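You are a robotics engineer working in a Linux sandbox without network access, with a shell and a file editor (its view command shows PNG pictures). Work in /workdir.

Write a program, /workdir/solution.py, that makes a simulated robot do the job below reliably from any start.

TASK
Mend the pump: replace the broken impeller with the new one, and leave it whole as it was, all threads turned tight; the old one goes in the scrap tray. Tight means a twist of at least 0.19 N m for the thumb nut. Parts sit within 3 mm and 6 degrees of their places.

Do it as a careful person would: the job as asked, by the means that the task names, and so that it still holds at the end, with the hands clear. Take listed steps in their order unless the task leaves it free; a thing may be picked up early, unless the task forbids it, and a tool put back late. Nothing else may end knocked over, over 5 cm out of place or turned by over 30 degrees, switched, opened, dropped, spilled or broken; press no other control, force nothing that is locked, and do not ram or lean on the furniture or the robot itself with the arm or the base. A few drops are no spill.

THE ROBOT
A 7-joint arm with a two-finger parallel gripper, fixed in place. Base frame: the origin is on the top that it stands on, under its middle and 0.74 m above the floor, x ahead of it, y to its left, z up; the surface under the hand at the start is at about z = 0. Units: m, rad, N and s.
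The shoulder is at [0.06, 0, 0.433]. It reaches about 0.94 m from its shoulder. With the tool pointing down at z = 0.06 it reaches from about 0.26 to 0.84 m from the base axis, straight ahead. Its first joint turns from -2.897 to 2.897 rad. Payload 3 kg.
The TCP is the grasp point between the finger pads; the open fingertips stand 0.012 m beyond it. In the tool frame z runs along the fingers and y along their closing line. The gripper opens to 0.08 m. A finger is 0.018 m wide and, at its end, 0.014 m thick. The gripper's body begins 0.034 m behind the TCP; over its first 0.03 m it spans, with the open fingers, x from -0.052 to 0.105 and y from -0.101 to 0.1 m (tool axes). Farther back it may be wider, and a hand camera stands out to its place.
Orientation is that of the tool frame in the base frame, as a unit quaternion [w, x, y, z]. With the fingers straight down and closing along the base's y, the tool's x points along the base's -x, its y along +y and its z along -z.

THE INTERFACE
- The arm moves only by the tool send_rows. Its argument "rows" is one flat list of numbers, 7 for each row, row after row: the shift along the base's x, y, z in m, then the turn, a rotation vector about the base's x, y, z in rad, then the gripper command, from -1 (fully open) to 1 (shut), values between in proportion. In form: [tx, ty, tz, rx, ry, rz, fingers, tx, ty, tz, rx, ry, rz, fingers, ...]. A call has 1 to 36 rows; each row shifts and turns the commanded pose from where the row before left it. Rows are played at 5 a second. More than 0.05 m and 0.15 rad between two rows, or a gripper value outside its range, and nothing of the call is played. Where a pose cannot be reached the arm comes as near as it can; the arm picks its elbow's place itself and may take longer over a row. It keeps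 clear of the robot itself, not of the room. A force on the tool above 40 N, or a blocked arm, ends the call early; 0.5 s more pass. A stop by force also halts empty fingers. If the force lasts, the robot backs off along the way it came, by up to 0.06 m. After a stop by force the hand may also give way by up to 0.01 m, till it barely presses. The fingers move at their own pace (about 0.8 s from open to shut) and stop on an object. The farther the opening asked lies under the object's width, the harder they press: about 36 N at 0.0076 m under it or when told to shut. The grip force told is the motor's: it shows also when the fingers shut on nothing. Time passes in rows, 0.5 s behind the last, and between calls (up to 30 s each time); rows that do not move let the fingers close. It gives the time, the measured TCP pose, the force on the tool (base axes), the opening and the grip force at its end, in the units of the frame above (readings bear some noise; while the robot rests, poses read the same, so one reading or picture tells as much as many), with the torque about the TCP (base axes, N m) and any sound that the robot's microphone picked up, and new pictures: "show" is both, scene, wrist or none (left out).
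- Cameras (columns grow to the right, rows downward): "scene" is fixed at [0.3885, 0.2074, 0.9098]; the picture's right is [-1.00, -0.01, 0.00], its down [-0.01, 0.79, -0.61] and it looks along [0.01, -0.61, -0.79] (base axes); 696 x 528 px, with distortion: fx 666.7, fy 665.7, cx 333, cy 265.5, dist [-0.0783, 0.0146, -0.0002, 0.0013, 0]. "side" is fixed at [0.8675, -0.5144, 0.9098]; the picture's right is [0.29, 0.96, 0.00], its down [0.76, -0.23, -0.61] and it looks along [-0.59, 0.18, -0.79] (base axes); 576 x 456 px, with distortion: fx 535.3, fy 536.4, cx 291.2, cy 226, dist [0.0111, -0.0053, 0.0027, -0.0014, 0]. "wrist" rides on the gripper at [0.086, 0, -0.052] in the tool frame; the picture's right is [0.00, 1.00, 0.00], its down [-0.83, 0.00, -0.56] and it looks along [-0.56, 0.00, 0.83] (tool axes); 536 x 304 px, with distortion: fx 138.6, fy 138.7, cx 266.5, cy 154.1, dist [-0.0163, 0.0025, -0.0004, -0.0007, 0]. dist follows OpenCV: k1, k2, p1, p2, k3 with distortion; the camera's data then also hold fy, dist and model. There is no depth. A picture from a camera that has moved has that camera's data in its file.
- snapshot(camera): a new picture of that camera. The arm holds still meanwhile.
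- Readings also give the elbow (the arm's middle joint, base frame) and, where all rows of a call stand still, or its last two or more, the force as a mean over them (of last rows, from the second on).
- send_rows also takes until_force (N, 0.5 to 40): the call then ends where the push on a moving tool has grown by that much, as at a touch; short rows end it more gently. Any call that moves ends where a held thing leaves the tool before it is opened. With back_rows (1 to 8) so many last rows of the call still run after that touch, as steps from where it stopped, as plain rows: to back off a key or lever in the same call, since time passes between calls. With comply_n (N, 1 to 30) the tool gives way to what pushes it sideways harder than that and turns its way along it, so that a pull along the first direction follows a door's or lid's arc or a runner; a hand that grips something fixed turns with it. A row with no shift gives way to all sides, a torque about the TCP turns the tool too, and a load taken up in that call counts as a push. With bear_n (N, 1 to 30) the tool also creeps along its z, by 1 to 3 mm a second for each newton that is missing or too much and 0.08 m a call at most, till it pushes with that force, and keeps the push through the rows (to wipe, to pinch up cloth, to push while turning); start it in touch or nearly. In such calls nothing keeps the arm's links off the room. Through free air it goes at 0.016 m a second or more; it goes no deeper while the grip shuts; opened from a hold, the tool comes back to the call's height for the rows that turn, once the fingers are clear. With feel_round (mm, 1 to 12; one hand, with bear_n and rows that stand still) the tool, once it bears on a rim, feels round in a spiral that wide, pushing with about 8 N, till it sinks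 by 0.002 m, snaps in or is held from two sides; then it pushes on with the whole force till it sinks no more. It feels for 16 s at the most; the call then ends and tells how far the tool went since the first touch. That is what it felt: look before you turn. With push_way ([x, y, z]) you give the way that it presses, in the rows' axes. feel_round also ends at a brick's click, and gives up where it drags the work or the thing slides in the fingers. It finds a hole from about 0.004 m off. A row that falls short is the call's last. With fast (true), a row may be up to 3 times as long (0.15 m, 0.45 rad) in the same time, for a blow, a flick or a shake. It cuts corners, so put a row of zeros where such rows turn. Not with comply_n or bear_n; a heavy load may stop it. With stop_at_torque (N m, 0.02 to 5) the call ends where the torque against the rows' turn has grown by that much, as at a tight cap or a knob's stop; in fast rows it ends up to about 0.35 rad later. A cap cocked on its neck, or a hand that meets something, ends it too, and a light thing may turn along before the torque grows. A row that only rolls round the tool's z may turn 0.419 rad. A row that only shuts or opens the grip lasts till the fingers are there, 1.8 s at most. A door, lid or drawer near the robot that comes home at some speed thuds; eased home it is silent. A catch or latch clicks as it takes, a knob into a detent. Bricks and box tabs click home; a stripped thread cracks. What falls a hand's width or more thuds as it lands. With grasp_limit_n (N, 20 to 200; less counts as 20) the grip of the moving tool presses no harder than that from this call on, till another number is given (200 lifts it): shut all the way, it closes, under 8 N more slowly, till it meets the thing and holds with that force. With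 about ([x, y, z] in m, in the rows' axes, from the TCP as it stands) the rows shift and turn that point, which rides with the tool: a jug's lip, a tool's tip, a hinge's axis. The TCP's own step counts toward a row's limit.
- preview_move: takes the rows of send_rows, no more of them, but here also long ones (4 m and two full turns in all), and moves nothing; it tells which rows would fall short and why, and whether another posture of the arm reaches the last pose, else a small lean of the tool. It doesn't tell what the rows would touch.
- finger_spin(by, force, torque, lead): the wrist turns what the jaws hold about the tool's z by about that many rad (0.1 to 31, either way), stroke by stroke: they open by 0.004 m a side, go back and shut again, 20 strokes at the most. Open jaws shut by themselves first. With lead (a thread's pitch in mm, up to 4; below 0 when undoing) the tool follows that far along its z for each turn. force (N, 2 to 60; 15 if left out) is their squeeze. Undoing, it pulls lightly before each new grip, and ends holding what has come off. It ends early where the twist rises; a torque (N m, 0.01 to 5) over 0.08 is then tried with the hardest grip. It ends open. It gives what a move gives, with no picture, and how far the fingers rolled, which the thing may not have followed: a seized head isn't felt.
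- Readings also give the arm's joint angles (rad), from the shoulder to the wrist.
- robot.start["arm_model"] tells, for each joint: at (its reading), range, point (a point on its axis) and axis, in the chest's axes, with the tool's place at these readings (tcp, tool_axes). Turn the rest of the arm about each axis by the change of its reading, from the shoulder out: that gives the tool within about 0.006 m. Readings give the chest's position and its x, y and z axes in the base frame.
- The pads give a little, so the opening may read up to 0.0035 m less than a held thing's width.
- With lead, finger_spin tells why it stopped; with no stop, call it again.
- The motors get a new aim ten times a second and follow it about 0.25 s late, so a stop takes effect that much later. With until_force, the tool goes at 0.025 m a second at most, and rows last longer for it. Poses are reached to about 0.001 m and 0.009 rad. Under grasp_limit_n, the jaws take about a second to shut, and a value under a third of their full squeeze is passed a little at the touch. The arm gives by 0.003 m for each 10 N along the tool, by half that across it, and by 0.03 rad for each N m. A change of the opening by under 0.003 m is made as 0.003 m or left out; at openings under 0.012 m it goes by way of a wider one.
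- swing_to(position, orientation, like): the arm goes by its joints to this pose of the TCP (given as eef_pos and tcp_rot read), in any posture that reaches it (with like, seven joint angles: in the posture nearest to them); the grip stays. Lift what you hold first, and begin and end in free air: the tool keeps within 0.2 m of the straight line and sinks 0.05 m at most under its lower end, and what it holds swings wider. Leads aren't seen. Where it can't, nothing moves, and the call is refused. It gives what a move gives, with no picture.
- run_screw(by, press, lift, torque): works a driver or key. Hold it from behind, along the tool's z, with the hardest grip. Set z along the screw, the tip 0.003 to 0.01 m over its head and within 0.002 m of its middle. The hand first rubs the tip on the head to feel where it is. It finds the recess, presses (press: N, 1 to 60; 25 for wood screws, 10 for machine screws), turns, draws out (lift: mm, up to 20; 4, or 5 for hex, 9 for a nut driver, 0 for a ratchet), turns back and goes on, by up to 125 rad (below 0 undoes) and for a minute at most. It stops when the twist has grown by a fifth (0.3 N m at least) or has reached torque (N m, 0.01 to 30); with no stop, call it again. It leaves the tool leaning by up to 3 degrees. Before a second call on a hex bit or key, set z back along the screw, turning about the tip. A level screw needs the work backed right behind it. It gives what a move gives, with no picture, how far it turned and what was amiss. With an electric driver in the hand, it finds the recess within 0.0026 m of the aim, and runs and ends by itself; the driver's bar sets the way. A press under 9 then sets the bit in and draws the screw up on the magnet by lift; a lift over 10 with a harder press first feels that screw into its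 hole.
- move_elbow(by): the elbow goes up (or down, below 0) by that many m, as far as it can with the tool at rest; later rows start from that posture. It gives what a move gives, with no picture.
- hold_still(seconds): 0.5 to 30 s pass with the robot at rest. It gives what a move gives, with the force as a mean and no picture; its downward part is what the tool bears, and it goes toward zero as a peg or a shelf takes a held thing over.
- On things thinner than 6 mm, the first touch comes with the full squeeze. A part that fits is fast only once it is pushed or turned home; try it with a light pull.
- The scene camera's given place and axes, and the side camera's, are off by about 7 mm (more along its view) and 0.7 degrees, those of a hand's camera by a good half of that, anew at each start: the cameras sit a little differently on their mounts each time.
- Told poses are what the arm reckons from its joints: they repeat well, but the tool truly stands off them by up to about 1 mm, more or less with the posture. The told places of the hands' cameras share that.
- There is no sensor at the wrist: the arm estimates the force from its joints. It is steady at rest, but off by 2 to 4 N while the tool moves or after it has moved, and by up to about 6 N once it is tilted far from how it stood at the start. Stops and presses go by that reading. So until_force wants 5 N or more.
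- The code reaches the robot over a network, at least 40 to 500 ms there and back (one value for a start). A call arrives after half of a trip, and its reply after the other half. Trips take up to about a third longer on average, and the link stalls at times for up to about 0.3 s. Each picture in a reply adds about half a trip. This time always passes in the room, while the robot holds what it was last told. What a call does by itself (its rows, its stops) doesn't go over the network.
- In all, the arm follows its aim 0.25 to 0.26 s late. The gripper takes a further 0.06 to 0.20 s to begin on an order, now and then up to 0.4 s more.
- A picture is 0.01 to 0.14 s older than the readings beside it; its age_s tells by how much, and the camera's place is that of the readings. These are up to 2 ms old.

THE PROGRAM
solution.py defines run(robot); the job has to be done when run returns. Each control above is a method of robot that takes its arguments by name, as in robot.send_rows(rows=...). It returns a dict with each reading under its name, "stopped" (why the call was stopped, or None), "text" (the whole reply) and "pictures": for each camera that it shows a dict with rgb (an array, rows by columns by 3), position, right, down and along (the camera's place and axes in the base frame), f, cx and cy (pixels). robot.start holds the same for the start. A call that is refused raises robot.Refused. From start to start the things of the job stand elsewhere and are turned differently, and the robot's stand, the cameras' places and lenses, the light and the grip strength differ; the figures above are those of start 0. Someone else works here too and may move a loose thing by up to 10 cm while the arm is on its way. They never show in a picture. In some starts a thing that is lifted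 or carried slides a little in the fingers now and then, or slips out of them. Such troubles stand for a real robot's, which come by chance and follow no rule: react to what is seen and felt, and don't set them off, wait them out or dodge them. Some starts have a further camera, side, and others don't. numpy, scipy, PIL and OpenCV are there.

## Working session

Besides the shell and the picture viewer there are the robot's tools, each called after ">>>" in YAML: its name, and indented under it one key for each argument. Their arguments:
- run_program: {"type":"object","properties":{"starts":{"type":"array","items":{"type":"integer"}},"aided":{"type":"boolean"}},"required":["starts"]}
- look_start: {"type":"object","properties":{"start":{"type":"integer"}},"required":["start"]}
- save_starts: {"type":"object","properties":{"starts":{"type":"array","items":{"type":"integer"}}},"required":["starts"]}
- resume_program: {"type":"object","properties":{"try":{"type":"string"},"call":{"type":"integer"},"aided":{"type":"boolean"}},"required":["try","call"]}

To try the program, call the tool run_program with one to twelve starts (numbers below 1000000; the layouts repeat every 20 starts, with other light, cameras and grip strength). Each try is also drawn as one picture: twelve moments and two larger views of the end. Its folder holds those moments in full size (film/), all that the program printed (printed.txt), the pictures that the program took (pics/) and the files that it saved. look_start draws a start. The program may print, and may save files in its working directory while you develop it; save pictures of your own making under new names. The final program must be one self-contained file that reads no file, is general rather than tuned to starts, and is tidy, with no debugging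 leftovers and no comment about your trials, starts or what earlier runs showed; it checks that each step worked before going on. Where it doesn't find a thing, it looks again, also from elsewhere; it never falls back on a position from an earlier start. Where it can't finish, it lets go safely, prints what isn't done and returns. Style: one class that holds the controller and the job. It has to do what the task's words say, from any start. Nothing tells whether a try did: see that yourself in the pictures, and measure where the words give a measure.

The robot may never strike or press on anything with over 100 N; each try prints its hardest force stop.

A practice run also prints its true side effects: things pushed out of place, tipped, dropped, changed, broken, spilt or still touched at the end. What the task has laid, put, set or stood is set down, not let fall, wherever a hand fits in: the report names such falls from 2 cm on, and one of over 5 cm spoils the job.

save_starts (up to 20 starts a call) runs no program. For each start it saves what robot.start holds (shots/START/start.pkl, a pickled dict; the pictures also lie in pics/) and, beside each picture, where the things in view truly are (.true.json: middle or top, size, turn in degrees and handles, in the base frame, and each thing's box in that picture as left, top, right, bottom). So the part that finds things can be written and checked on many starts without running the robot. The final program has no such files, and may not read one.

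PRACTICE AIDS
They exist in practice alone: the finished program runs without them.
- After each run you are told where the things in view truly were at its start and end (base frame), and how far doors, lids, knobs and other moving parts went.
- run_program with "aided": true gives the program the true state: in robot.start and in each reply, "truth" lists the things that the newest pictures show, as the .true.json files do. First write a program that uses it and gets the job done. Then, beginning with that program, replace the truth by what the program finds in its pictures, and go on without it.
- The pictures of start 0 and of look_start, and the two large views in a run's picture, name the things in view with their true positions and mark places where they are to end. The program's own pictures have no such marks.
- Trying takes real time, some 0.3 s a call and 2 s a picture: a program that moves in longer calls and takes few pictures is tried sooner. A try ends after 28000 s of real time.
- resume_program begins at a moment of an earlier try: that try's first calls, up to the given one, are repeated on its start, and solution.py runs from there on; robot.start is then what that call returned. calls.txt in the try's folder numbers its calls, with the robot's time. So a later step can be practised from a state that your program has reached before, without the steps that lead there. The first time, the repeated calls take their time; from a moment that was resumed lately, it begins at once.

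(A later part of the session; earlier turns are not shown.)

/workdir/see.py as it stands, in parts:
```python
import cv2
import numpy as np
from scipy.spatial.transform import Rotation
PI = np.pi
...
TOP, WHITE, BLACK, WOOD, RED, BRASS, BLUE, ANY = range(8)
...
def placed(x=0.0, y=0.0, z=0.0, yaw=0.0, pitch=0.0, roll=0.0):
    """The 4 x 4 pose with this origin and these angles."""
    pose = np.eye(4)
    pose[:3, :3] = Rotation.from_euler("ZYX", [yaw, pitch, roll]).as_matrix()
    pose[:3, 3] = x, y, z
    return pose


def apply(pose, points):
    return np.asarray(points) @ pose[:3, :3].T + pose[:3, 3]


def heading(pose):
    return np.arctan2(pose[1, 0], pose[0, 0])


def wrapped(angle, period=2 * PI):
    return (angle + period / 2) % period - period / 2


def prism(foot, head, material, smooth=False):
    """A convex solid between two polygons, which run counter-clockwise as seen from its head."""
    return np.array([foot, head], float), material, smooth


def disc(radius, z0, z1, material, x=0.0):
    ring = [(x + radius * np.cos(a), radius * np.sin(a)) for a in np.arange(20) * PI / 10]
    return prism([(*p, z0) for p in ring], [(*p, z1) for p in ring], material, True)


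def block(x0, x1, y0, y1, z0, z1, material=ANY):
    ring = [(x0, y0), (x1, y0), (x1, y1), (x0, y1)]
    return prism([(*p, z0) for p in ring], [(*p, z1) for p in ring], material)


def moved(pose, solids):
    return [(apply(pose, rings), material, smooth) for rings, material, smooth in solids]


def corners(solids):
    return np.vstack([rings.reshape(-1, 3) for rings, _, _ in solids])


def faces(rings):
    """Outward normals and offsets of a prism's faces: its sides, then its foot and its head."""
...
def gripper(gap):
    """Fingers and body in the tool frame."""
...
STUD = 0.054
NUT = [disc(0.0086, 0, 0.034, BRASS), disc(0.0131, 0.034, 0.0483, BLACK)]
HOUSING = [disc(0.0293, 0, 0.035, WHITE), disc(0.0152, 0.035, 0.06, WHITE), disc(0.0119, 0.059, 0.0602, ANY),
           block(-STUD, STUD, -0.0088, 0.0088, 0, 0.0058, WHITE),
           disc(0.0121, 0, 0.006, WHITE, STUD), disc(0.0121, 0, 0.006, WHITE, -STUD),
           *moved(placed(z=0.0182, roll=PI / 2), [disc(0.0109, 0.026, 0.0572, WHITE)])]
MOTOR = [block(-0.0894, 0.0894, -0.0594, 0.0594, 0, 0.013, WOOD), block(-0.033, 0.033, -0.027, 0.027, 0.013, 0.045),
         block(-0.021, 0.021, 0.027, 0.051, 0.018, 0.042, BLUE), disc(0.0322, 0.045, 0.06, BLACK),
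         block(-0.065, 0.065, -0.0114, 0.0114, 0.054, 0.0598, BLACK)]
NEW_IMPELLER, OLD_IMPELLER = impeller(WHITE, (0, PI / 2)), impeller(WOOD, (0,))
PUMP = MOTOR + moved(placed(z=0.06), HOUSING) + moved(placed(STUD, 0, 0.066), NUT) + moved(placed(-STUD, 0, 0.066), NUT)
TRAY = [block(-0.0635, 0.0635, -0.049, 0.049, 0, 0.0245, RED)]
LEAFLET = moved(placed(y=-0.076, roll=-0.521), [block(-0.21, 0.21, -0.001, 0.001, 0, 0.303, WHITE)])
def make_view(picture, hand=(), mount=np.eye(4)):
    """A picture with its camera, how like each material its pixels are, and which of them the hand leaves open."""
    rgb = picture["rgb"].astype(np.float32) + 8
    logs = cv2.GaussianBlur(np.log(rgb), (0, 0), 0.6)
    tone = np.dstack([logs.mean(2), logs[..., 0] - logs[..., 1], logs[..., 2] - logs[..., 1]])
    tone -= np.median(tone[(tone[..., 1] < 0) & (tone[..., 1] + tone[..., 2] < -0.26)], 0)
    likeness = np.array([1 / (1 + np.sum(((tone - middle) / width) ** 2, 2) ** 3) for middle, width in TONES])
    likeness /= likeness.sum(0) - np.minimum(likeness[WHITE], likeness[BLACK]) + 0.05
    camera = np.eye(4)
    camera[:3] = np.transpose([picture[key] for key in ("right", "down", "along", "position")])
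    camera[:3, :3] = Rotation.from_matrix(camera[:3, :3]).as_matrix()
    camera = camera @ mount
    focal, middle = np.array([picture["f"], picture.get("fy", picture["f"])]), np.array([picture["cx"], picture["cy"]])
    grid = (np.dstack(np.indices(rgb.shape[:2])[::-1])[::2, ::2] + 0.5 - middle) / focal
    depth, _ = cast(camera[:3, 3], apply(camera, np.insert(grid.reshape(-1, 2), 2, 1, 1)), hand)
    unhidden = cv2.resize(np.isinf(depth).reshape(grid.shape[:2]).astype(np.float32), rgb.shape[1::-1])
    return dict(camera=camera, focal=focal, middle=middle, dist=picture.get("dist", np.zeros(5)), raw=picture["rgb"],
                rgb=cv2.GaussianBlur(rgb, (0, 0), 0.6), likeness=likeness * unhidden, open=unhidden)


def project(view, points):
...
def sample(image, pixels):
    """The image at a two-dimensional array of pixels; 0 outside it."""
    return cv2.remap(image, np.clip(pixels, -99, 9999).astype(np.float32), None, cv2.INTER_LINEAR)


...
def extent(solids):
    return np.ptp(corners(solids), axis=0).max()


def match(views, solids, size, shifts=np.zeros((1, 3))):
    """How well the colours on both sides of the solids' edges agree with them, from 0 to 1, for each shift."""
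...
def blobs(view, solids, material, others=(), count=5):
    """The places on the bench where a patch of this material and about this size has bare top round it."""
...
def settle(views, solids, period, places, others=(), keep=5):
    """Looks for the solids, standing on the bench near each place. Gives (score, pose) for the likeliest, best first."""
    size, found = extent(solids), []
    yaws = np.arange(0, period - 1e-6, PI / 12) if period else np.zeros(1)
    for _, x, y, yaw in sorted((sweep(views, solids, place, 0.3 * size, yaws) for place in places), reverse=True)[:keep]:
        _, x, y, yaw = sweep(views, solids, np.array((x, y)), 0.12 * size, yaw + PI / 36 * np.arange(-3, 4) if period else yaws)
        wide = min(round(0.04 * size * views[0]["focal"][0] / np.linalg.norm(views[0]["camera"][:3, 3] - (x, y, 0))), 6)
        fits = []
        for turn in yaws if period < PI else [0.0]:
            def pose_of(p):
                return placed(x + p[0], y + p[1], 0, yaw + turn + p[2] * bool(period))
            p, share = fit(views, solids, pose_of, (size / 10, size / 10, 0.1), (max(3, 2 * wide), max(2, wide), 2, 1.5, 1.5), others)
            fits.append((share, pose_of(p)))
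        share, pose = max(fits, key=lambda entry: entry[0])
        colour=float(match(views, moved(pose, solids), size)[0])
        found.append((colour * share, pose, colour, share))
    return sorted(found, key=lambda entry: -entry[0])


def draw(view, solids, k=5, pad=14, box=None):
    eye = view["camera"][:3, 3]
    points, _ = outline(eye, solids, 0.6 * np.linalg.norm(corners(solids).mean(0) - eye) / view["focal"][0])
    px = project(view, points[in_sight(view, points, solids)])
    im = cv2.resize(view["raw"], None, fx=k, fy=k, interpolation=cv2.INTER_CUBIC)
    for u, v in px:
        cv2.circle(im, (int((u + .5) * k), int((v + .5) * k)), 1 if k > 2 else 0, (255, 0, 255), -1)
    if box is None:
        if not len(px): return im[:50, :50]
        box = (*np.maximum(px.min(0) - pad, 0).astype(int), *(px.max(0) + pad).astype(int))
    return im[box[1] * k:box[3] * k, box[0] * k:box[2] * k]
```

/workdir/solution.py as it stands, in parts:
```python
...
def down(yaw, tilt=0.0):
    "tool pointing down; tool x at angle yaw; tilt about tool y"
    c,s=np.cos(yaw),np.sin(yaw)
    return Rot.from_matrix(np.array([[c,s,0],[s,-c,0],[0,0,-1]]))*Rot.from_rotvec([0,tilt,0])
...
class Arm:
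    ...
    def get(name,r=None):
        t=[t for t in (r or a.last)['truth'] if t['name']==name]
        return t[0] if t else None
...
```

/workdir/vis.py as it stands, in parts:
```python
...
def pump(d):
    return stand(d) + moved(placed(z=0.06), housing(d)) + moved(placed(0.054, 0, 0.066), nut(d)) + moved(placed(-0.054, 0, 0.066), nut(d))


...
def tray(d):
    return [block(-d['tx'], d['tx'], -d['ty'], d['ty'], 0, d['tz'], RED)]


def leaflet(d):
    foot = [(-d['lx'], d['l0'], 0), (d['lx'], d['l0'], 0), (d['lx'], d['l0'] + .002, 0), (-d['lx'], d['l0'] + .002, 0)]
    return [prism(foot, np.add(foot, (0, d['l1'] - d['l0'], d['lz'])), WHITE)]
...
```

```bash
cd /workdir; python - <<'E'
s=open('see.py').read()
s=s[:s.index('def draw')]
s=s.replace('import cv2\n','''"""Mends the pump: thumb nuts and housing off, broken impeller to the scrap tray, new one in, all back on and tight.

Things are modelled as sets of convex prisms. They are found in the pictures by colour, measured by their edges, and
fitted by touch. A stance of the hand is (x, y, z, yaw, pitch), with the fingers pointing down at pitch 0.
"""
from types import SimpleNamespace

import cv2
''',1)
s=s.replace(', raw=picture["rgb"],',',')
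s=s.replace('''        colour=float(match(views, moved(pose, solids), size)[0])
        found.append((colour * share, pose, colour, share))
''','''        found.append((share * match(views, moved(pose, solids), size)[0], pose))
''')
open('top.py','w').write(s)
E
cat > ctl.py <<'E'
# The arm and the room that it needs.
SHOULDER = np.array([0.06, 0.0, 0.433])
ROBOT = [block(-0.21, 0.14, -0.13, 0.22, 0, 0.1), disc(0.085, 0.1, 0.5, ANY, SHOULDER[0])]
HIGH = 0.34
ROLL_RANGE = np.radians([80, 370])
SHUT = 0.0
TIGHT = 0.3
PITCH = 0.001


def up(height):
    return np.array([0, 0, height, 0, 0])


def bearing(place):
    return np.arctan2(place[1] - SHOULDER[1], place[0] - SHOULDER[0])


def lean(place):
    """The outward lean that keeps the wrist far enough from the shoulder where the hand works near the base."""
    angles = np.arange(0, 0.7, 0.005)
    out = np.linalg.norm(place[:2] - SHOULDER[:2]) + 0.207 * np.sin(angles) - 0.088 * np.cos(angles)
    rise = place[2] + 0.207 * np.cos(angles) + 0.088 * np.sin(angles) - SHOULDER[2]
    angle = angles[np.argmax(np.minimum(np.hypot(out, rise), 0.228))]
    return placed(yaw=bearing(place), pitch=angle) @ placed(yaw=-bearing(place))


def tool_pose(stance):
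    return placed(*stance[:3]) @ lean(stance) @ placed(yaw=stance[3], roll=PI) @ placed(pitch=stance[4])


def stance_of(pose):
    yaw = np.arctan2(pose[0, 1], -pose[1, 1])
    return np.array([*pose[:3, 3], yaw, np.arctan2(pose[:2, 2] @ (np.cos(yaw), np.sin(yaw)), -pose[2, 2])])


def between(start, end, step):
    """Stances from start, which is left out, to end, at most step and 0.12 rad apart."""
    count = max(np.linalg.norm((end - start)[:3]) / step, np.linalg.norm((end - start)[3:]) / 0.12, 1)
    return list(np.linspace(start, end, int(np.ceil(count)) + 1)[1:])


def hand_points(gap):
    """Points that fill the hand, its two cameras and the wrist, in the tool frame."""
    boxes = [(-0.033, 0.033, -0.102, 0.102, -0.11, -0.034), (-0.052, -0.033, -0.025, 0.025, -0.09, -0.034),
             (0.033, 0.105, -0.022, 0.022, -0.1, -0.034), (-0.07, 0.07, -0.07, 0.07, -0.2, -0.11)]
    for side in (-1, 1):
        boxes += [(-0.009, 0.009, side * gap / 2, side * (gap / 2 + 0.014), -0.008, 0.012),
                  (-0.012, 0.012, side * gap / 2, side * (gap / 2 + 0.026), -0.034, -0.018)]
    grids = [np.meshgrid(*(np.linspace(a, b, int(abs(b - a) / 0.016) + 2) for a, b in np.reshape(box, (3, 2)))) for box in boxes]
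    return np.vstack([np.reshape(grid, (3, -1)).T for grid in grids])


def distance(points, solids):
    """How far each point is from the nearest solid, at least; below 0 inside one."""
    return np.min([(points @ normals.T - offsets).max(-1) for normals, offsets in (faces(solid[0]) for solid in solids)], 0)


def thing(name, solids, material, period, enough, bulk=(), **traits):
    """period: the turn after which it looks the same (0: any); enough: the score from which it counts as seen."""
    return SimpleNamespace(name=name, solids=solids, material=material, period=period, enough=enough, bulk=list(bulk) or solids,
                           pose=None, fitted=False, **traits)


class PumpMender:
    """The controller and the job. A RuntimeError is a mishap, after which the step is tried anew."""

    def __init__(self, robot):
        self.robot = robot
        self.reading = robot.start
        self.opening = 0.08
        self.mounts = {camera: np.eye(4) for camera in robot.start["pictures"]}
        self.held, self.in_hand = None, None
        pins = [disc(0.003, 0.06, 0.082, ANY, x) for x in (-STUD, 0, STUD)]
        self.pump = thing("pump", PUMP, WOOD, 2 * PI, 0.22, MOTOR + pins)
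        self.tray = thing("scrap tray", TRAY, RED, PI, 0.3)
        side = np.array([(-0.21, -0.076, 0), (-0.21, 0.12, 0), (-0.21, 0.076, 0.264)])
        self.leaflet = thing("leaflet", LEAFLET, WHITE, 2 * PI, 0.15, [prism(side, side + (0.42, 0, 0), ANY)])
        # grip: the TCP's height over the part's foot; seat: its place on the pump; rest and mouth: the heights of its
        # foot where it comes to rest when it is slid on, and where it is clear of what it slides onto.
        self.nuts = [thing("thumb nut", NUT, BRASS, 0, 0.3, grip=0.048, width=0.025, seat=placed(x, 0, 0.066), rest=0.072, mouth=0.078)
                     for x in (STUD, -STUD)]
        self.housing = thing("housing", HOUSING, WHITE, 2 * PI, 0.3, grip=0.0325, width=0.058, seat=placed(z=0.06), rest=0.06, mouth=0.09)
        on_shaft = dict(grip=0.0285, width=0.014, seat=placed(z=0.064), rest=0.064, mouth=0.082)
        self.old = thing("broken impeller", OLD_IMPELLER, WOOD, PI, 0.25, **on_shaft)
        self.new = thing("new impeller", NEW_IMPELLER, WHITE, PI / 2, 0.33, **on_shaft)
        self.things = [self.pump, self.tray, self.leaflet, *self.nuts, self.housing, self.old, self.new]

    # Moving

    @property
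    def tool(self):
        pose = placed(*self.reading["eef_pos"])
        pose[:3, :3] = Rotation.from_quat(np.roll(self.reading["tcp_rot"], -1)).as_matrix()
        return pose

    @property
    def stance(self):
        """The measured stance; the last joint tells which full turn its yaw is in."""
        place = self.tool[:3, 3]
        stance = stance_of(lean(place).T @ self.tool)
        rough = bearing(place) + PI - self.reading["joint angles"][6]
        return np.array([*place, rough + wrapped(stance[3] - rough), stance[4]])

    def send(self, steps, **options):
        """Plays steps of shift and turn with the present opening. Tells whether the call was stopped."""
        rows = [float(value) for step in steps for value in (*step, 1 - self.opening / 0.04)]
        self.reading = self.robot.send_rows(rows=rows, **options)
        if self.held and self.reading["finger_gap"] < 0.5 * self.held.width:
            part, self.held = self.held, None
            raise RuntimeError(f"the {part.name} slipped out of the fingers")
        return bool(self.reading["stopped"])

    def grip(self, opening):
        self.opening = opening
        self.send([np.zeros(6)])

    def move(self, *stances, step=0.035, **options):
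        """Goes straight from stance to stance. With until_force it tells whether it touched; any other stop is a mishap."""
        ends = [self.stance, *stances]
        poses = [tool_pose(stance) for start, end in zip(ends, ends[1:]) for stance in between(start, end, step)]
        while poses:
            steps, last = [], self.tool
            while poses and len(steps) < 34:
                turn = Rotation.from_matrix(poses[0][:3, :3] @ last[:3, :3].T).as_rotvec()
                parts = int(np.linalg.norm(turn) / 0.145) + 1
                steps += [np.r_[poses[0][:3, 3] - last[:3, 3], turn] / parts] * parts
                last = poses.pop(0)
            if self.send(steps, **options):
                if "until_force" in options:
                    return True
                raise RuntimeError(f"the arm was stopped: {self.reading['stopped']}")
        return False

    def roll(self, angle):
        count = int(abs(angle) / 0.41) + 1
        return self.send([(0, 0, 0, 0, 0, angle / count)] * count)

    def lower(self, stance):
        """Feels its way down to a stance, and tells how far above it the hand has come to bear on something."""
        for _ in range(4):
            before = self.stance[2]
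            if not self.move(stance, step=0.003, until_force=6) or before - self.stance[2] < 0.003:
                break
        return self.stance[2] - stance[2]

    def around(self, *but):
        """The solids of all things whose place is known, except these and what is in the hand."""
        known = [each for each in self.things if each.pose is not None and not any(each is one for one in (*but, self.held))]
        return ROBOT + [solid for each in known for solid in moved(each.pose, each.bulk)]

    def clearance(self, stances, *but):
        points = hand_points(self.held.width if self.held else self.opening)
        if self.held:
            points = np.vstack([points, apply(self.in_hand, corners(self.held.solids))])
        return distance(np.vstack([apply(tool_pose(stance), points) for stance in stances]), self.around(*but)).min()

    def travel(self, goal):
        """Goes to a stance: up no higher than it takes to pass clear of everything, across, and down."""
        start = self.stance
        for height in np.arange(max(start[2], goal[2]), max(start[2], goal[2], HIGH) + 0.02, 0.015):
            first, last = (stance + up(height - stance[2]) for stance in (start, goal))
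            if self.clearance([first, *between(first, last, 0.015)]) > 0.012:
                break
        self.move(*[stance for stance, end in ((first, start), (last, goal)) if stance[2] > end[2]], goal)

    @staticmethod
    def stances(pose, in_hand, period):
        """All stances within the wrist's range that put a part, held like this, at this pose or one that looks the same."""
        found = []
        for turn in np.arange(0, 2 * PI - 1e-6, period or PI / 12):
            stance = stance_of(pose @ placed(yaw=turn) @ np.linalg.inv(in_hand))
            low, high = bearing(stance) + ROLL_RANGE
            stance[3] = low + (stance[3] - low) % (2 * PI)
            found += [stance] * bool(stance[3] <= high)
        return found

    def roomiest(self, stances, *but):
        """Of these stances the one with room for the hand that needs the least turning."""
        if not stances:
            raise RuntimeError("the wrist cannot turn that far")
        rooms = np.array([self.clearance([stance, stance + up(0.03)], *but) for stance in stances])
        turns = [abs(stance[3] - self.stance[3]) + 2 * abs(stance[3] - bearing(stance) - ROLL_RANGE.mean()) for stance in stances]
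        best = np.argmax(np.minimum(rooms, 0.025) - 0.0003 * np.array(turns))
        if rooms[best] < 0.001:
            raise RuntimeError("there is no room for the hand")
        return stances[best]

    # Seeing

    def look(self, camera="wrist"):
        picture = self.robot.snapshot(camera=camera)["pictures"][camera]
        hand = moved(self.tool, gripper(self.reading["finger_gap"]))
        return make_view(picture, hand, self.mounts[camera])

    def spot(self, wanted, view, places=None):
        """(score, pose) for the likeliest places of a thing that stands on the bench in this view."""
        others = self.around(wanted) if self.pump.pose is not None and wanted is not self.pump else ROBOT
        places = blobs(view, wanted.solids, wanted.material, others) if places is None else places
        return [entry for entry in settle([view], wanted.solids, wanted.period, places, others) if entry[0] >= wanted.enough]

    def recheck(self, wanted):
        """Measures a thing anew with the hand camera; tells whether it is still about where it was."""
        found = self.spot(wanted, self.look(), [wanted.pose[:2, 3]])
        if found:
            wanted.pose = found[0][1]
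        return bool(found)

    def lookouts(self):
        """Moves the hand from one high point of view to the next, beginning where it is."""
        yield
        middle = self.stance if self.pump.pose is None else self.pump.pose[:3, 3]
        for swing, reach, roll in ((0, 0.45, 4.0), (0.55, 0.42, 2.3), (-0.55, 0.42, 5.5), (0, 0.62, 3.1), (0, 0.33, 6.2), (1.1, 0.42, 3.1), (-1.1, 0.42, 3.1)):
            angle = np.clip(bearing(middle) + swing, -2.4, 2.4)
            self.travel(np.array([*SHOULDER[:2] + reach * np.array([np.cos(angle), np.sin(angle)]), HIGH, angle + roll, 0]))
            yield

    def search(self, wanted, wrong=()):
        """Finds a thing with any camera, from elsewhere too if need be, leaving out places that have proved wrong."""
        wanted.pose = None
        for _ in self.lookouts():
            found = [entry for camera in self.mounts for entry in self.spot(wanted, self.look(camera))
                     if all(np.linalg.norm(entry[1][:2, 3] - place) > 0.02 for place in wrong)]
            if found:
                wanted.pose = max(found, key=lambda entry: entry[0])[1]
                return
        raise RuntimeError(f"the {wanted.name} is nowhere to be seen")

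    def approach(self, wanted, stance_for):
        """Brings the hand to stance_for() at a thing, which the hand camera must then confirm."""
        wrong = []
        for attempt in range(6):
            if wanted.pose is None:
                self.search(wanted, wrong[1:])
            self.travel(stance_for())
            if self.recheck(wanted):
                return
            wrong.append(wanted.pose[:2, 3])
            wanted.pose = None
        raise RuntimeError(f"the {wanted.name} is not where it seemed to be")

    def over_pump(self, height, roll):
        return np.array([*self.pump.pose[:2, 3], height, bearing(self.pump.pose[:3, 3]) + roll, 0])

    def survey(self):
        """Finds the pump, measures it and the hand camera's mount from all round, then finds the other things."""
        self.move(self.stance + up(max(HIGH - self.stance[2], 0)))
        self.approach(self.pump, lambda: self.over_pump(HIGH, PI))
        fixed = {camera: self.look(camera) for camera in self.mounts if camera != "wrist"}
        views = [self.look()]
        for height, roll in ((0.15, PI / 2), (0.15, PI), (0.15, 1.5 * PI), (0.15, 2 * PI), (0.24, 1.5 * PI)):
            self.move(self.over_pump(height, roll))
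            views.append(self.look())
        rough = self.pump.pose

        def pose_of(p):
            return rough @ placed(p[0], p[1], 0, p[2])

        def mount_of(p):
            return placed(*p[3:])

        spread = (0.01, 0.01, 0.05, 0.005, 0.005, 0.005, 0.007, 0.007, 0.007)
        p, share = fit(views, PUMP, pose_of, spread, (12, 10, 8, 6, 4, 3, 2, 2, 1.5, 1.5), mount_of=mount_of)
        if share < 0.45:
            raise RuntimeError("the pump could not be measured")
        self.pump.pose = pose_of(p)
        self.mounts["wrist"] = self.mounts["wrist"] @ mount_of(p)
        views = [{**view, "camera": view["camera"] @ mount_of(p)} for view in views[::5]]
        for part in (*self.nuts, self.housing, self.old):
            part.pose, part.fitted = self.pump.pose @ part.seat, True
        for camera, view in fixed.items():
            for _, seen in self.spot(self.pump, view, [self.pump.pose[:2, 3]]):
                shift = placed(*(self.pump.pose - seen)[:3, 3] @ view["camera"][:3, :3])
                self.mounts[camera], view["camera"] = self.mounts[camera] @ shift, view["camera"] @ shift
        ring = self.pump.pose[:2, 3] + 0.32 * np.array([(np.cos(a), np.sin(a)) for a in np.arange(12) * PI / 6])
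        score, self.leaflet.pose = settle([*views, *fixed.values()], LEAFLET, 2 * PI, ring, keep=3)[0]
        if score < self.leaflet.enough:
            self.leaflet.pose = None
        self.search(self.tray)
        self.search(self.new)

    def feel_in_hand(self):
        """Measures how the held part sits in the fingers now."""
        tool, before = self.tool, self.in_hand

        def pose_of(p):
            return tool @ placed(p[0], p[1], p[2], 0, p[3]) @ before @ placed(yaw=p[4] * bool(self.held.period))

        p, share = fit([self.look()], self.held.solids, pose_of, (0.003, 0.0005, 0.001, 0.03, 0.03), (6, 4, 3, 2, 1.5, 1.5))
        if share > 0.35:
            self.in_hand = np.linalg.inv(tool) @ pose_of(p * (1, 0, 1, abs(p[3]) > 0.025, 1))

    def free_place(self, part):
        """A bare place on the bench near the pump, well away from its edge and from all else."""
        cell, room = 0.01, extent(part.solids) / 2 + 0.045
        ticks = np.arange(-0.4, 0.4, cell)
        grid = np.dstack(np.meshgrid(ticks, ticks, [0.0])) + self.pump.pose[:3, 3]
        for _ in self.lookouts():
            views = [self.look(camera) for camera in self.mounts]
            bare = np.max([cv2.blur(sample(view["likeness"][TOP], project(view, grid)), (2, 2)) for view in views], 0) > 0.3
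            free = cell * cv2.distanceTransform((bare & (distance(grid, self.around()) > 0.005)).astype(np.uint8), cv2.DIST_L2, 5)
            away = np.linalg.norm(grid - self.pump.pose[:3, 3], axis=2)
            reach = np.linalg.norm((grid - SHOULDER)[..., :2], axis=2)
            usable = (free > room) & (away > 0.16) & (away < 0.3) & (reach > 0.33) & (reach < 0.72)
            if self.leaflet.pose is not None:
                usable &= distance(grid, moved(self.leaflet.pose, self.leaflet.bulk)) > 0.12
            if usable.any():
                return grid[usable][np.argmax((np.minimum(free, room + 0.02) - 0.3 * away)[usable])]
        raise RuntimeError(f"there is no free place for the {part.name}")

    # Handling

    def grips(self, part):
        """The stances in which a standing part can be gripped: the housing along its ears, the others any way round."""
        square = np.linalg.inv(placed(z=part.grip, yaw=PI / 2, roll=PI))
        stances = self.stances(part.pose, square, PI if part is self.housing else 0)
        seat = self.pump.pose @ part.seat
        return [s for s in stances if self.stances(seat, np.linalg.inv(tool_pose(s)) @ part.pose, part.period)] or stances

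    def close_on(self, part):
        self.grip(SHUT)
        if abs(self.reading["finger_gap"] - part.width) > 0.003:
            self.grip(part.width + 0.02)
            raise RuntimeError(f"the fingers did not close on the {part.name}")
        self.held, self.in_hand = part, np.linalg.inv(self.tool) @ part.pose
        self.in_hand[1, 3] = 0

    def lift(self, height):
        """Draws the held part gently up and away from where it stood."""
        part = self.held
        if self.move(self.stance + up(height), step=0.005, until_force=15):
            raise RuntimeError(f"the {part.name} is stuck")
        part.pose, part.fitted = None, False

    def let_go(self):
        part, self.held = self.held, None
        part.pose = self.tool @ self.in_hand
        self.grip(part.width + 0.016)
        self.move(self.stance + up(0.045), step=0.015)

    def pick_up(self, part):
        """Takes a part from the bench, with a last look before the fingers close, since it may be moved meanwhile."""
        self.opening = min(part.width + 0.024, 0.08)
        self.approach(part, lambda: self.roomiest(self.grips(part), part) + up(0.045))
        stance = self.roomiest(self.grips(part), part)
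        self.travel(stance + up(0.045))
        self.move(stance + up(0.03))
        if self.lower(stance) > 0.003 or not self.recheck(part) or np.linalg.norm(part.pose[:2, 3] - stance[:2]) > 0.004:
            part.pose = None
            raise RuntimeError(f"the {part.name} is no longer between the fingers")
        self.close_on(part)
        self.lift(0.02)

    def reach_fitted(self, part):
        self.opening = part.width + 0.015
        stance = self.roomiest(self.grips(part), part, self.pump, self.housing)
        self.travel(stance + up(0.045))
        self.move(stance + up(0.03))
        if self.lower(stance) > 0.003:
            raise RuntimeError(f"something is in the way of the {part.name}")

    def twist(self, nut, angle, turns):
        """Grips a nut that stands so many turns above its seat, and turns it; above 0 undoes it. The fingers stay shut."""
        place = (self.pump.pose @ nut.seat)[:3, 3] + (0, 0, PITCH * turns)
        low, high = bearing(place) + ROLL_RANGE
        if not low <= self.stance[3] + angle <= high:
            self.roll((low if angle > 0 else high) - self.stance[3])
        nut.pose = placed(*place)
        self.move(np.array([*place, self.stance[3], 0]) + up(nut.grip))
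        self.close_on(nut)
        self.roll(angle)

    def ease(self, nut):
        """Opens the fingers round a nut, and tells how much twist that took off the wrist."""
        loaded, self.held = self.reading["wrist_torque"][2], None
        self.grip(nut.width + 0.01)
        return abs(loaded - self.reading["wrist_torque"][2])

    def unscrew(self, nut):
        stroke = np.ptp(ROLL_RANGE) - 0.15
        for turns in np.arange(0, 14, stroke / (2 * PI)):
            self.twist(nut, stroke, min(turns + 0.5, 6.5))
            before = self.stance
            if turns > 5 and not self.move(before + up(0.006), step=0.002, until_force=8):
                return
            self.move(before)
            self.ease(nut)
        raise RuntimeError("the thumb nut does not come off")

    def screw_down(self, nut):
        """Runs a nut down in long strokes, then in short ones until it has twice borne more than the twist asked for."""
        turns, tight = (nut.rest - nut.seat[2, 3]) / PITCH, 0
        self.ease(nut)
        while tight < 2:
            if turns < -5:
                raise RuntimeError("the thumb nut does not get tight")
            stroke = 0.5 if tight else np.ptp(ROLL_RANGE) - 0.15 if turns > 0.6 else 1.6
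            turns -= stroke / (2 * PI)
            self.twist(nut, -stroke, max(turns, 0))
            tight += self.ease(nut) > TIGHT
        self.move(self.stance + up(0.04))

    def take(self, part):
        """Gets a part into the hand, from the pump or from the bench."""
        if self.held is part:
            return
        if not part.fitted:
            return self.pick_up(part)
        self.reach_fitted(part)
        if part.solids is NUT:
            self.unscrew(part)
        else:
            self.close_on(part)
        self.lift(part.mouth + 0.012 - (self.tool @ self.in_hand)[2, 3])

    def set_down(self, stance):
        self.move(stance + up(0.012))
        self.lower(stance - up(0.008))
        self.let_go()

    def put_aside(self, part):
        self.take(part)
        self.feel_in_hand()
        place = self.free_place(part)
        stance = self.roomiest(self.stances(placed(*place), self.in_hand, 0))
        self.travel(stance + up(0.02))
        self.set_down(stance)
        if not self.recheck(part):
            part.pose = None
            raise RuntimeError(f"the {part.name} does not stand where it was put")

    def scrap(self, part):
        def in_tray():
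            out = bearing(self.tray.pose[:3, 3])
            pose = placed(0.008 * np.cos(out), 0.008 * np.sin(out), 0.004) @ self.tray.pose
            return self.roomiest(self.stances(pose, self.in_hand, 0), self.tray)

        self.take(part)
        self.approach(self.tray, lambda: in_tray() + up(0.08))
        self.approach(self.tray, lambda: in_tray() + up(0.04))
        self.set_down(in_tray())

    def slide_on(self, part):
        """Lowers the held part onto its stud or shaft, feeling round for it if it does not go on at once."""
        seat = self.pump.pose @ placed(z=part.rest - part.seat[2, 3]) @ part.seat
        above = up(part.mouth + 0.01 - part.rest)
        self.travel(self.roomiest(self.stances(seat, self.in_hand, part.period), self.pump, self.housing) + above)
        for _ in range(3):
            self.feel_in_hand()
            stance = min(self.stances(seat, self.in_hand, part.period), key=lambda s: abs(s[3] - self.stance[3]))
            self.move(stance + above)
            if self.lower(stance - up(0.004)) > 0.007:
                self.send([np.zeros(6)] * 3, bear_n=8, feel_round=4)
                self.lower(self.stance + up(stance[2] - 0.004 - self.stance[2]))
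            if self.stance[2] < stance[2] + 0.003:
                return
            self.move(self.stance + up(stance[2] + above[2] - self.stance[2]), step=0.01)
        self.put_aside(part)
        raise RuntimeError(f"the {part.name} does not go on")

    def refit(self, part):
        self.take(part)
        self.slide_on(part)
        part.fitted = True
        if part.solids is NUT:
            self.screw_down(part)
        else:
            self.let_go()
        part.pose = self.pump.pose @ part.seat

    def back_off(self):
        """After a mishap: lets go of what is fast on the pump, and gets the hand up."""
        if self.held and self.held.fitted:
            self.let_go()
        self.move(self.stance + up(max(0.16 - self.stance[2], 0.01)), step=0.02)

    def mend(self):
        steps = [(self.survey,), *((self.put_aside, part) for part in (*self.nuts, self.housing)), (self.scrap, self.old),
                 *((self.refit, part) for part in (self.new, self.housing, *self.nuts))]
        for step, *parts in steps:
            for _ in range(5):
                try:
                    step(*parts)
                    break
                except RuntimeError as mishap:
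                    print(f"Trying again: {mishap}.")
                    self.back_off()
            else:
                print("Not done")
                return
        self.travel(self.over_pump(0.15, 1.5 * PI))
        self.look()
        self.travel(self.over_pump(0.3, 1.5 * PI))


def run(robot):
    PumpMender(robot).mend()
E
cat > dev.py <<'E'


# ---- development harness ----
import pickle as _pk, traceback as _tb, os as _os, time as _time
RESUME = None
_log = open('log.txt', 'w'); _os.makedirs('snaps', exist_ok=True)
def _w(*a): print(*a, file=_log, flush=True)
_SKIP=('time_s','eef_pos','tcp_rot','wrist_','finger_','joint ang','elbow','chest','joints allow','mean force')
class _Proxy:
    def __init__(s, r): s.r=r; s.start=r.start; s.Refused=r.Refused; s.n=0; s.m=None; s.truth=None; s.last=r.start
    def __getattr__(s, name):
        f=getattr(s.r,name)
        def call(**kw):
            r=f(**kw); s.n+=1
            if name=='snapshot':
                cam=kw['camera']; m=s.m; s.truth=r.get('truth')
                p=dict(r['pictures'][cam]); p['rgb']=cv2.imencode('.png',p['rgb'])[1]
                _pk.dump(dict(cam=cam,pic=p,p=s.last['eef_pos'],q=s.last['tcp_rot'],gap=s.last['finger_gap'],truth=s.truth,mount=m.mounts[cam],held=m.held and m.held.name,in_hand=m.in_hand,
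                              poses=[t.pose for t in m.things]),open(f'snaps/{s.n}.pkl','wb'))
                _w(f'#{s.n} snap {cam}')
                if s.truth and m.held:
                    for t in s.truth:
                        if t['name'].split()[-1]==m.held.name.split()[-1] and np.linalg.norm(np.subtract(t['centre'],s.last['eef_pos']))<.04:
                            _w('      true in hand',(apply(np.linalg.inv(m.tool),t['centre'])*1e3).round(0),'tilt',t['tilt'])
            elif 'eef_pos' in r:
                s.last=r; old=s.m.reading; s.m.reading=r; st=s.m.stance; s.m.reading=old
                o={k:v for k,v in kw.items() if k!='rows'}
                _w(f"#{s.n} {name[:4]}{len(kw.get('rows',[]))//7} {o or ''} t={r['time_s']} p={r['eef_pos']} y={np.degrees(st[3]):.0f} pi={np.degrees(st[4]):.0f} q={np.round(r['joint angles'],1)[[2,3,6]]} F={r['wrist_force']} Tz={r['wrist_torque'][2]} gap={r['finger_gap']}",
                   '|'.join(l for l in r['text'].split('\n') if not l.startswith(_SKIP))[:260])
            return r
        return call
def _fmt(P): return None if P is None else f"({P[0,3]:.4f},{P[1,3]:.4f},{P[2,3]:.4f},{np.degrees(heading(P)):.1f})"
_settle=settle
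def settle(views,solids,*a,**k):
    r=_settle(views,solids,*a,**k); _w('      settle',len(solids),[f'{e[0]:.2f}{_fmt(e[1])}' for e in r[:3]]); return r
_fit=fit
def fit(views,solids,pose_of,spread,*a,**k):
    r=_fit(views,solids,pose_of,spread,*a,**k)
    if len(spread)!=3: _w('      fit',(r[0]*1e3).round(1),round(r[1],2))
    return r
def _trace(name):
    f=getattr(PumpMender,name)
    def g(self,*a,**k):
        tag=name+' '+' '.join(x.name for x in a if hasattr(x,'name'))
        _w('>',tag)
        if name in ('put_aside','scrap','refit','back_off','inspect'):
            _pk.dump({k:v for k,v in self.__dict__.items() if k!='robot'},open(f'snaps/state{self.robot.n}.pkl','wb'))
        try: r=f(self,*a,**k)
        except RuntimeError as e: _w('!',tag,e); raise
        if name in ('ease','free_place'): _w('      =',np.round(r,3))
        return r
    setattr(PumpMender,name,g)
for _n in 'survey put_aside scrap refit back_off search pick_up unscrew screw_down slide_on free_place ease inspect stand_up'.split():
    if hasattr(PumpMender,_n): _trace(_n)
def run(robot):
    p=_Proxy(robot); m=PumpMender(p); p.m=m
    try:
        m.mend()
    except Exception:
        _w(_tb.format_exc()); print(_tb.format_exc()[-700:])
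    _w('END',[(t.name,_fmt(t.pose)) for t in m.things],'cpu',_time.process_time())
E
cat > build.sh <<'E'
cat top.py ctl.py > job.py
if [ "$1" = final ]; then cp job.py solution.py; else cat job.py dev.py > solution.py; fi
python -c "import ast;ast.parse(open('solution.py').read())"; wc -l solution.py
E
sh build.sh
```

```text
860 solution.py
```

>>> run_program:
  starts: [20,21,25,26]
  aided: true

```text
start 20: the program ran to its end; ended at 828 s after 445 calls; force stops 0; side effects: none; picture: runs/015_start20/film.png
truly, at the start (base frame, m): new impeller middle [0.48, -0.314, 0.013], turned 127.0 degrees; pump housing middle [0.427, -0.421, 0.09], turned 135.0 degrees; thumb nut middle [0.455, -0.47, 0.091], turned 135.0 degrees; thumb nut middle [0.379, -0.393, 0.091], turned 135.0 degrees; scrap top [0.114, -0.214, 0.004], turned 124.0 degrees; scrap tray middle [0.114, -0.214, 0.013], turned 124.0 degrees
truly, at the end (base frame, m): pump housing middle [0.428, -0.422, 0.09], turned 135.0 degrees; thumb nut middle [0.214, -0.32, 0.025], turned 3.0 degrees; thumb nut middle [0.379, -0.393, 0.091], turned 43.0 degrees; broken impeller middle [0.115, -0.225, 0.017], turned -39.0 degrees; scrap top [0.114, -0.214, 0.004], turned 124.0 degrees; scrap tray middle [0.114, -0.214, 0.013], turned 124.0 degrees
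Trying again: the housing slipped out of the fingers.
Trying again: the broken impeller slipped out of the fingers.
Trying again: the thumb nut slipped out of the fingers.
Trying again: the thumb nut is nowhere to be seen.
Trying again: the thumb nut is nowhere to be seen.
Trying again: the thumb nut is nowhere to be seen.
Trying again: the thumb nut is nowhere to be seen.
Not done

start 21: the program ran to its end; ended at 477 s after 319 calls; force stops 0; side effects: dp housing is still touched; picture: runs/015_start21/film.png
truly, at the start (base frame, m): new impeller middle [0.387, 0.311, 0.013], turned 56.0 degrees; pump housing middle [0.563, 0.286, 0.09], turned -135.0 degrees; thumb nut middle [0.611, 0.314, 0.091], turned -135.0 degrees; thumb nut middle [0.535, 0.238, 0.091], turned -135.0 degrees; scrap top [0.425, 0.121, 0.004], turned -122.0 degrees
truly, at the end (base frame, m): new impeller middle [0.387, 0.311, 0.013], turned 56.0 degrees; pump housing middle [0.414, -0.25, 0.348], turned 41.0 degrees; thumb nut middle [0.572, 0.475, 0.025], turned -159.0 degrees; thumb nut middle [0.492, 0.415, 0.025], turned -178.0 degrees; broken impeller middle [0.573, 0.276, 0.077], turned -135.0 degrees; scrap top [0.425, 0.121, 0.004], turned -122.0 degrees
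Trying again: there is no free place for the housing.
Trying again: there is no free place for the housing.
Trying again: there is no free place for the housing.
Trying again: there is no free place for the housing.
Trying again: there is no free place for the housing.
Not done

start 25: the program ran to its end; ended at 595 s after 349 calls; force stops 0; side effects: none; picture: runs/015_start25/film.png
truly, at the start (base frame, m): new impeller middle [0.345, -0.329, 0.013], turned 151.0 degrees; pump housing middle [0.25, -0.457, 0.09], turned 135.0 degrees; thumb nut middle [0.279, -0.505, 0.091], turned 135.0 degrees; thumb nut middle [0.202, -0.429, 0.091], turned 135.0 degrees; broken impeller middle [0.24, -0.467, 0.077], turned 135.0 degrees; scrap top [0.032, -0.205, 0.004], turned 140.0 degrees; leaflet middle [0.044, -0.648, 0.133], turned 116.0 degrees; scrap tray middle [0.032, -0.205, 0.013], turned 140.0 degrees
truly, at the end (base frame, m): new impeller middle [0.24, -0.467, 0.077], turned 135.0 degrees; pump housing middle [0.251, -0.457, 0.09], turned 135.0 degrees; thumb nut middle [0.279, -0.505, 0.091], turned 122.0 degrees; thumb nut middle [0.202, -0.429, 0.091], turned 55.0 degrees; broken impeller middle [0.031, -0.213, 0.017], turned -129.0 degrees; scrap top [0.032, -0.205, 0.004], turned 140.0 degrees; leaflet middle [0.044, -0.648, 0.133], turned 116.0 degrees; scrap tray middle [0.032, -0.205, 0.013], turned 140.0 degrees

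start 26: the program ran to its end; ended at 676 s after 395 calls; force stops 0; side effects: none; picture: runs/015_start26/film.png
truly, at the start (base frame, m): new impeller middle [0.484, -0.298, 0.013], turned -60.0 degrees; pump housing middle [0.5, -0.096, 0.09], turned 180.0 degrees; thumb nut middle [0.554, -0.11, 0.091], turned 180.0 degrees; thumb nut middle [0.446, -0.11, 0.091], turned 180.0 degrees; scrap top [0.186, -0.181, 0.004], turned 146.0 degrees; leaflet middle [0.507, -0.486, 0.133], turned 175.0 degrees; scrap tray middle [0.186, -0.181, 0.013], turned 146.0 degrees
truly, at the end (base frame, m): new impeller middle [0.5, -0.111, 0.077], turned -4.0 degrees; pump housing middle [0.5, -0.096, 0.09], turned -180.0 degrees; thumb nut middle [0.554, -0.11, 0.091], turned 116.0 degrees; thumb nut middle [0.446, -0.11, 0.091], turned 98.0 degrees; broken impeller middle [0.191, -0.19, 0.017], turned 149.0 degrees; scrap top [0.186, -0.181, 0.004], turned 146.0 degrees; leaflet middle [0.507, -0.486, 0.133], turned 175.0 degrees; scrap tray middle [0.186, -0.181, 0.013], turned 146.0 degrees
```

```bash
cd /workdir
grep -n -B7 -A3 "slipped" runs/015_start20/log.txt | cut -c1-330 | head -70
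```

```text
227-      true in hand [-14.   0.   2.] tilt 0
228-#157 snap wrist
229-      true in hand [-14.   0.   2.] tilt 0
230-#158 snap side
231-      true in hand [-14.   0.   2.] tilt 0
232-      = [ 0.388 -0.191  0.   ]
233-#159 send10  t=304.9 p=[0.3868, -0.1908, 0.0525] y=194 pi=0 q=[0.1 2.5 0.2] F=[0.7, 0.7, -0.5] Tz=0.15 gap=0.0 stopped in row 10: the held thing left the tool; the commanded pose is now the measured one
234:! put_aside housing the housing slipped out of the fingers
235-> back_off 
236-#160 send6  t=306.9 p=[0.3864, -0.1911, 0.1602] y=194 pi=0 q=[ 0.6  2.7 -0.3] F=[0.1, 0.7, -1.1] Tz=0.03 gap=0.0 
237-> put_aside housing
--
275-> scrap broken impeller
276-#183 send10  t=344.5 p=[0.4175, -0.4308, 0.1371] y=181 pi=0 q=[ 0.5  2.1 -0.5] F=[0.1, 0.9, 0.0] Tz=0.19 gap=0.0295 
277-#184 send1  t=345.7 p=[0.4181, -0.4311, 0.1231] y=180 pi=-0 q=[ 0.4  2.1 -0.5] F=[-0.4, 1.0, 0.5] Tz=0.17 gap=0.0295 
278-#185 send11 {'until_force': 6} t=348.8 p=[0.4181, -0.4315, 0.0921] y=180 pi=-0 q=[ 0.4  2.1 -0.4] F=[-0.5, -0.1, 1.6] Tz=0.05 gap=0.0295 
279-#186 send1  t=350.4 p=[0.4181, -0.4313, 0.0922] y=180 pi=0 q=[ 0.4  2.1 -0.4] F=[0.8, 2.2, 0.2] Tz=0.03 gap=0.0139 
280-#187 send6 {'until_force': 15} t=352.5 p=[0.4179, -0.4314, 0.1222] y=180 pi=0 q=[ 0.5  2.1 -0.5] F=[-0.4, 0.0, -0.8] Tz=0.04 gap=0.0139 
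281-#188 send17  t=355.5 p=[0.2568, -0.3187, 0.1367] y=222 pi=-0 q=[ 0.5  2.7 -1.1] F=[0.9, 0.8, -0.1] Tz=0.11 gap=0.0 heard: thud|stopped in row 8: the held thing left the tool; the commanded pose is now the measured one
282:! scrap broken impeller the broken impeller slipped out of the fingers
283-> back_off 
284-#189 send2  t=356.8 p=[0.2565, -0.3185, 0.1601] y=222 pi=-0 q=[ 0.7  2.7 -1.3] F=[0.6, -0.2, 0.6] Tz=0.04 gap=0.0 
285-> scrap broken impeller
--
468-#312 send11 {'until_force': 6} t=598.4 p=[0.2891, -0.3016, 0.0466] y=180 pi=0 q=[-0.1  2.5 -0.1] F=[-0.8, 1.2, 1.7] Tz=0.15 gap=0.0495 
469-#313 snap wrist
470-      settle 2 ['0.44(0.2892,-0.3013,0.0000,0.0)']
471-#314 send1  t=600.7 p=[0.2893, -0.3016, 0.0468] y=180 pi=0 q=[-0.1  2.5 -0.1] F=[-0.9, 1.3, 1.5] Tz=0.15 gap=0.0248 
472-#315 send4 {'until_force': 15} t=602.4 p=[0.2893, -0.3015, 0.0666] y=180 pi=-0 q=[-0.   2.6 -0.2] F=[0.9, 0.7, 0.6] Tz=0.05 gap=0.0248 
473-> slide_on thumb nut
474-#316 send13  t=605.4 p=[0.4072, -0.4188, 0.1797] y=170 pi=0 q=[ 0.5  2.2 -0.4] F=[-0.6, -0.1, 0.6] Tz=0.18 gap=0.0 heard: thud|stopped in row 9: the held thing left the tool; the commanded pose is now the measured one
475:! slide_on thumb nut the thumb nut slipped out of the fingers
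476:! refit thumb nut the thumb nut slipped out of the fingers
477-> back_off 
478-#317 send1  t=606.5 p=[0.407, -0.4183, 0.1897] y=170 pi=-0 q=[ 0.5  2.2 -0.4] F=[-0.4, 0.4, -0.6] Tz=0.18 gap=0.0 
479-> refit thumb nut
```

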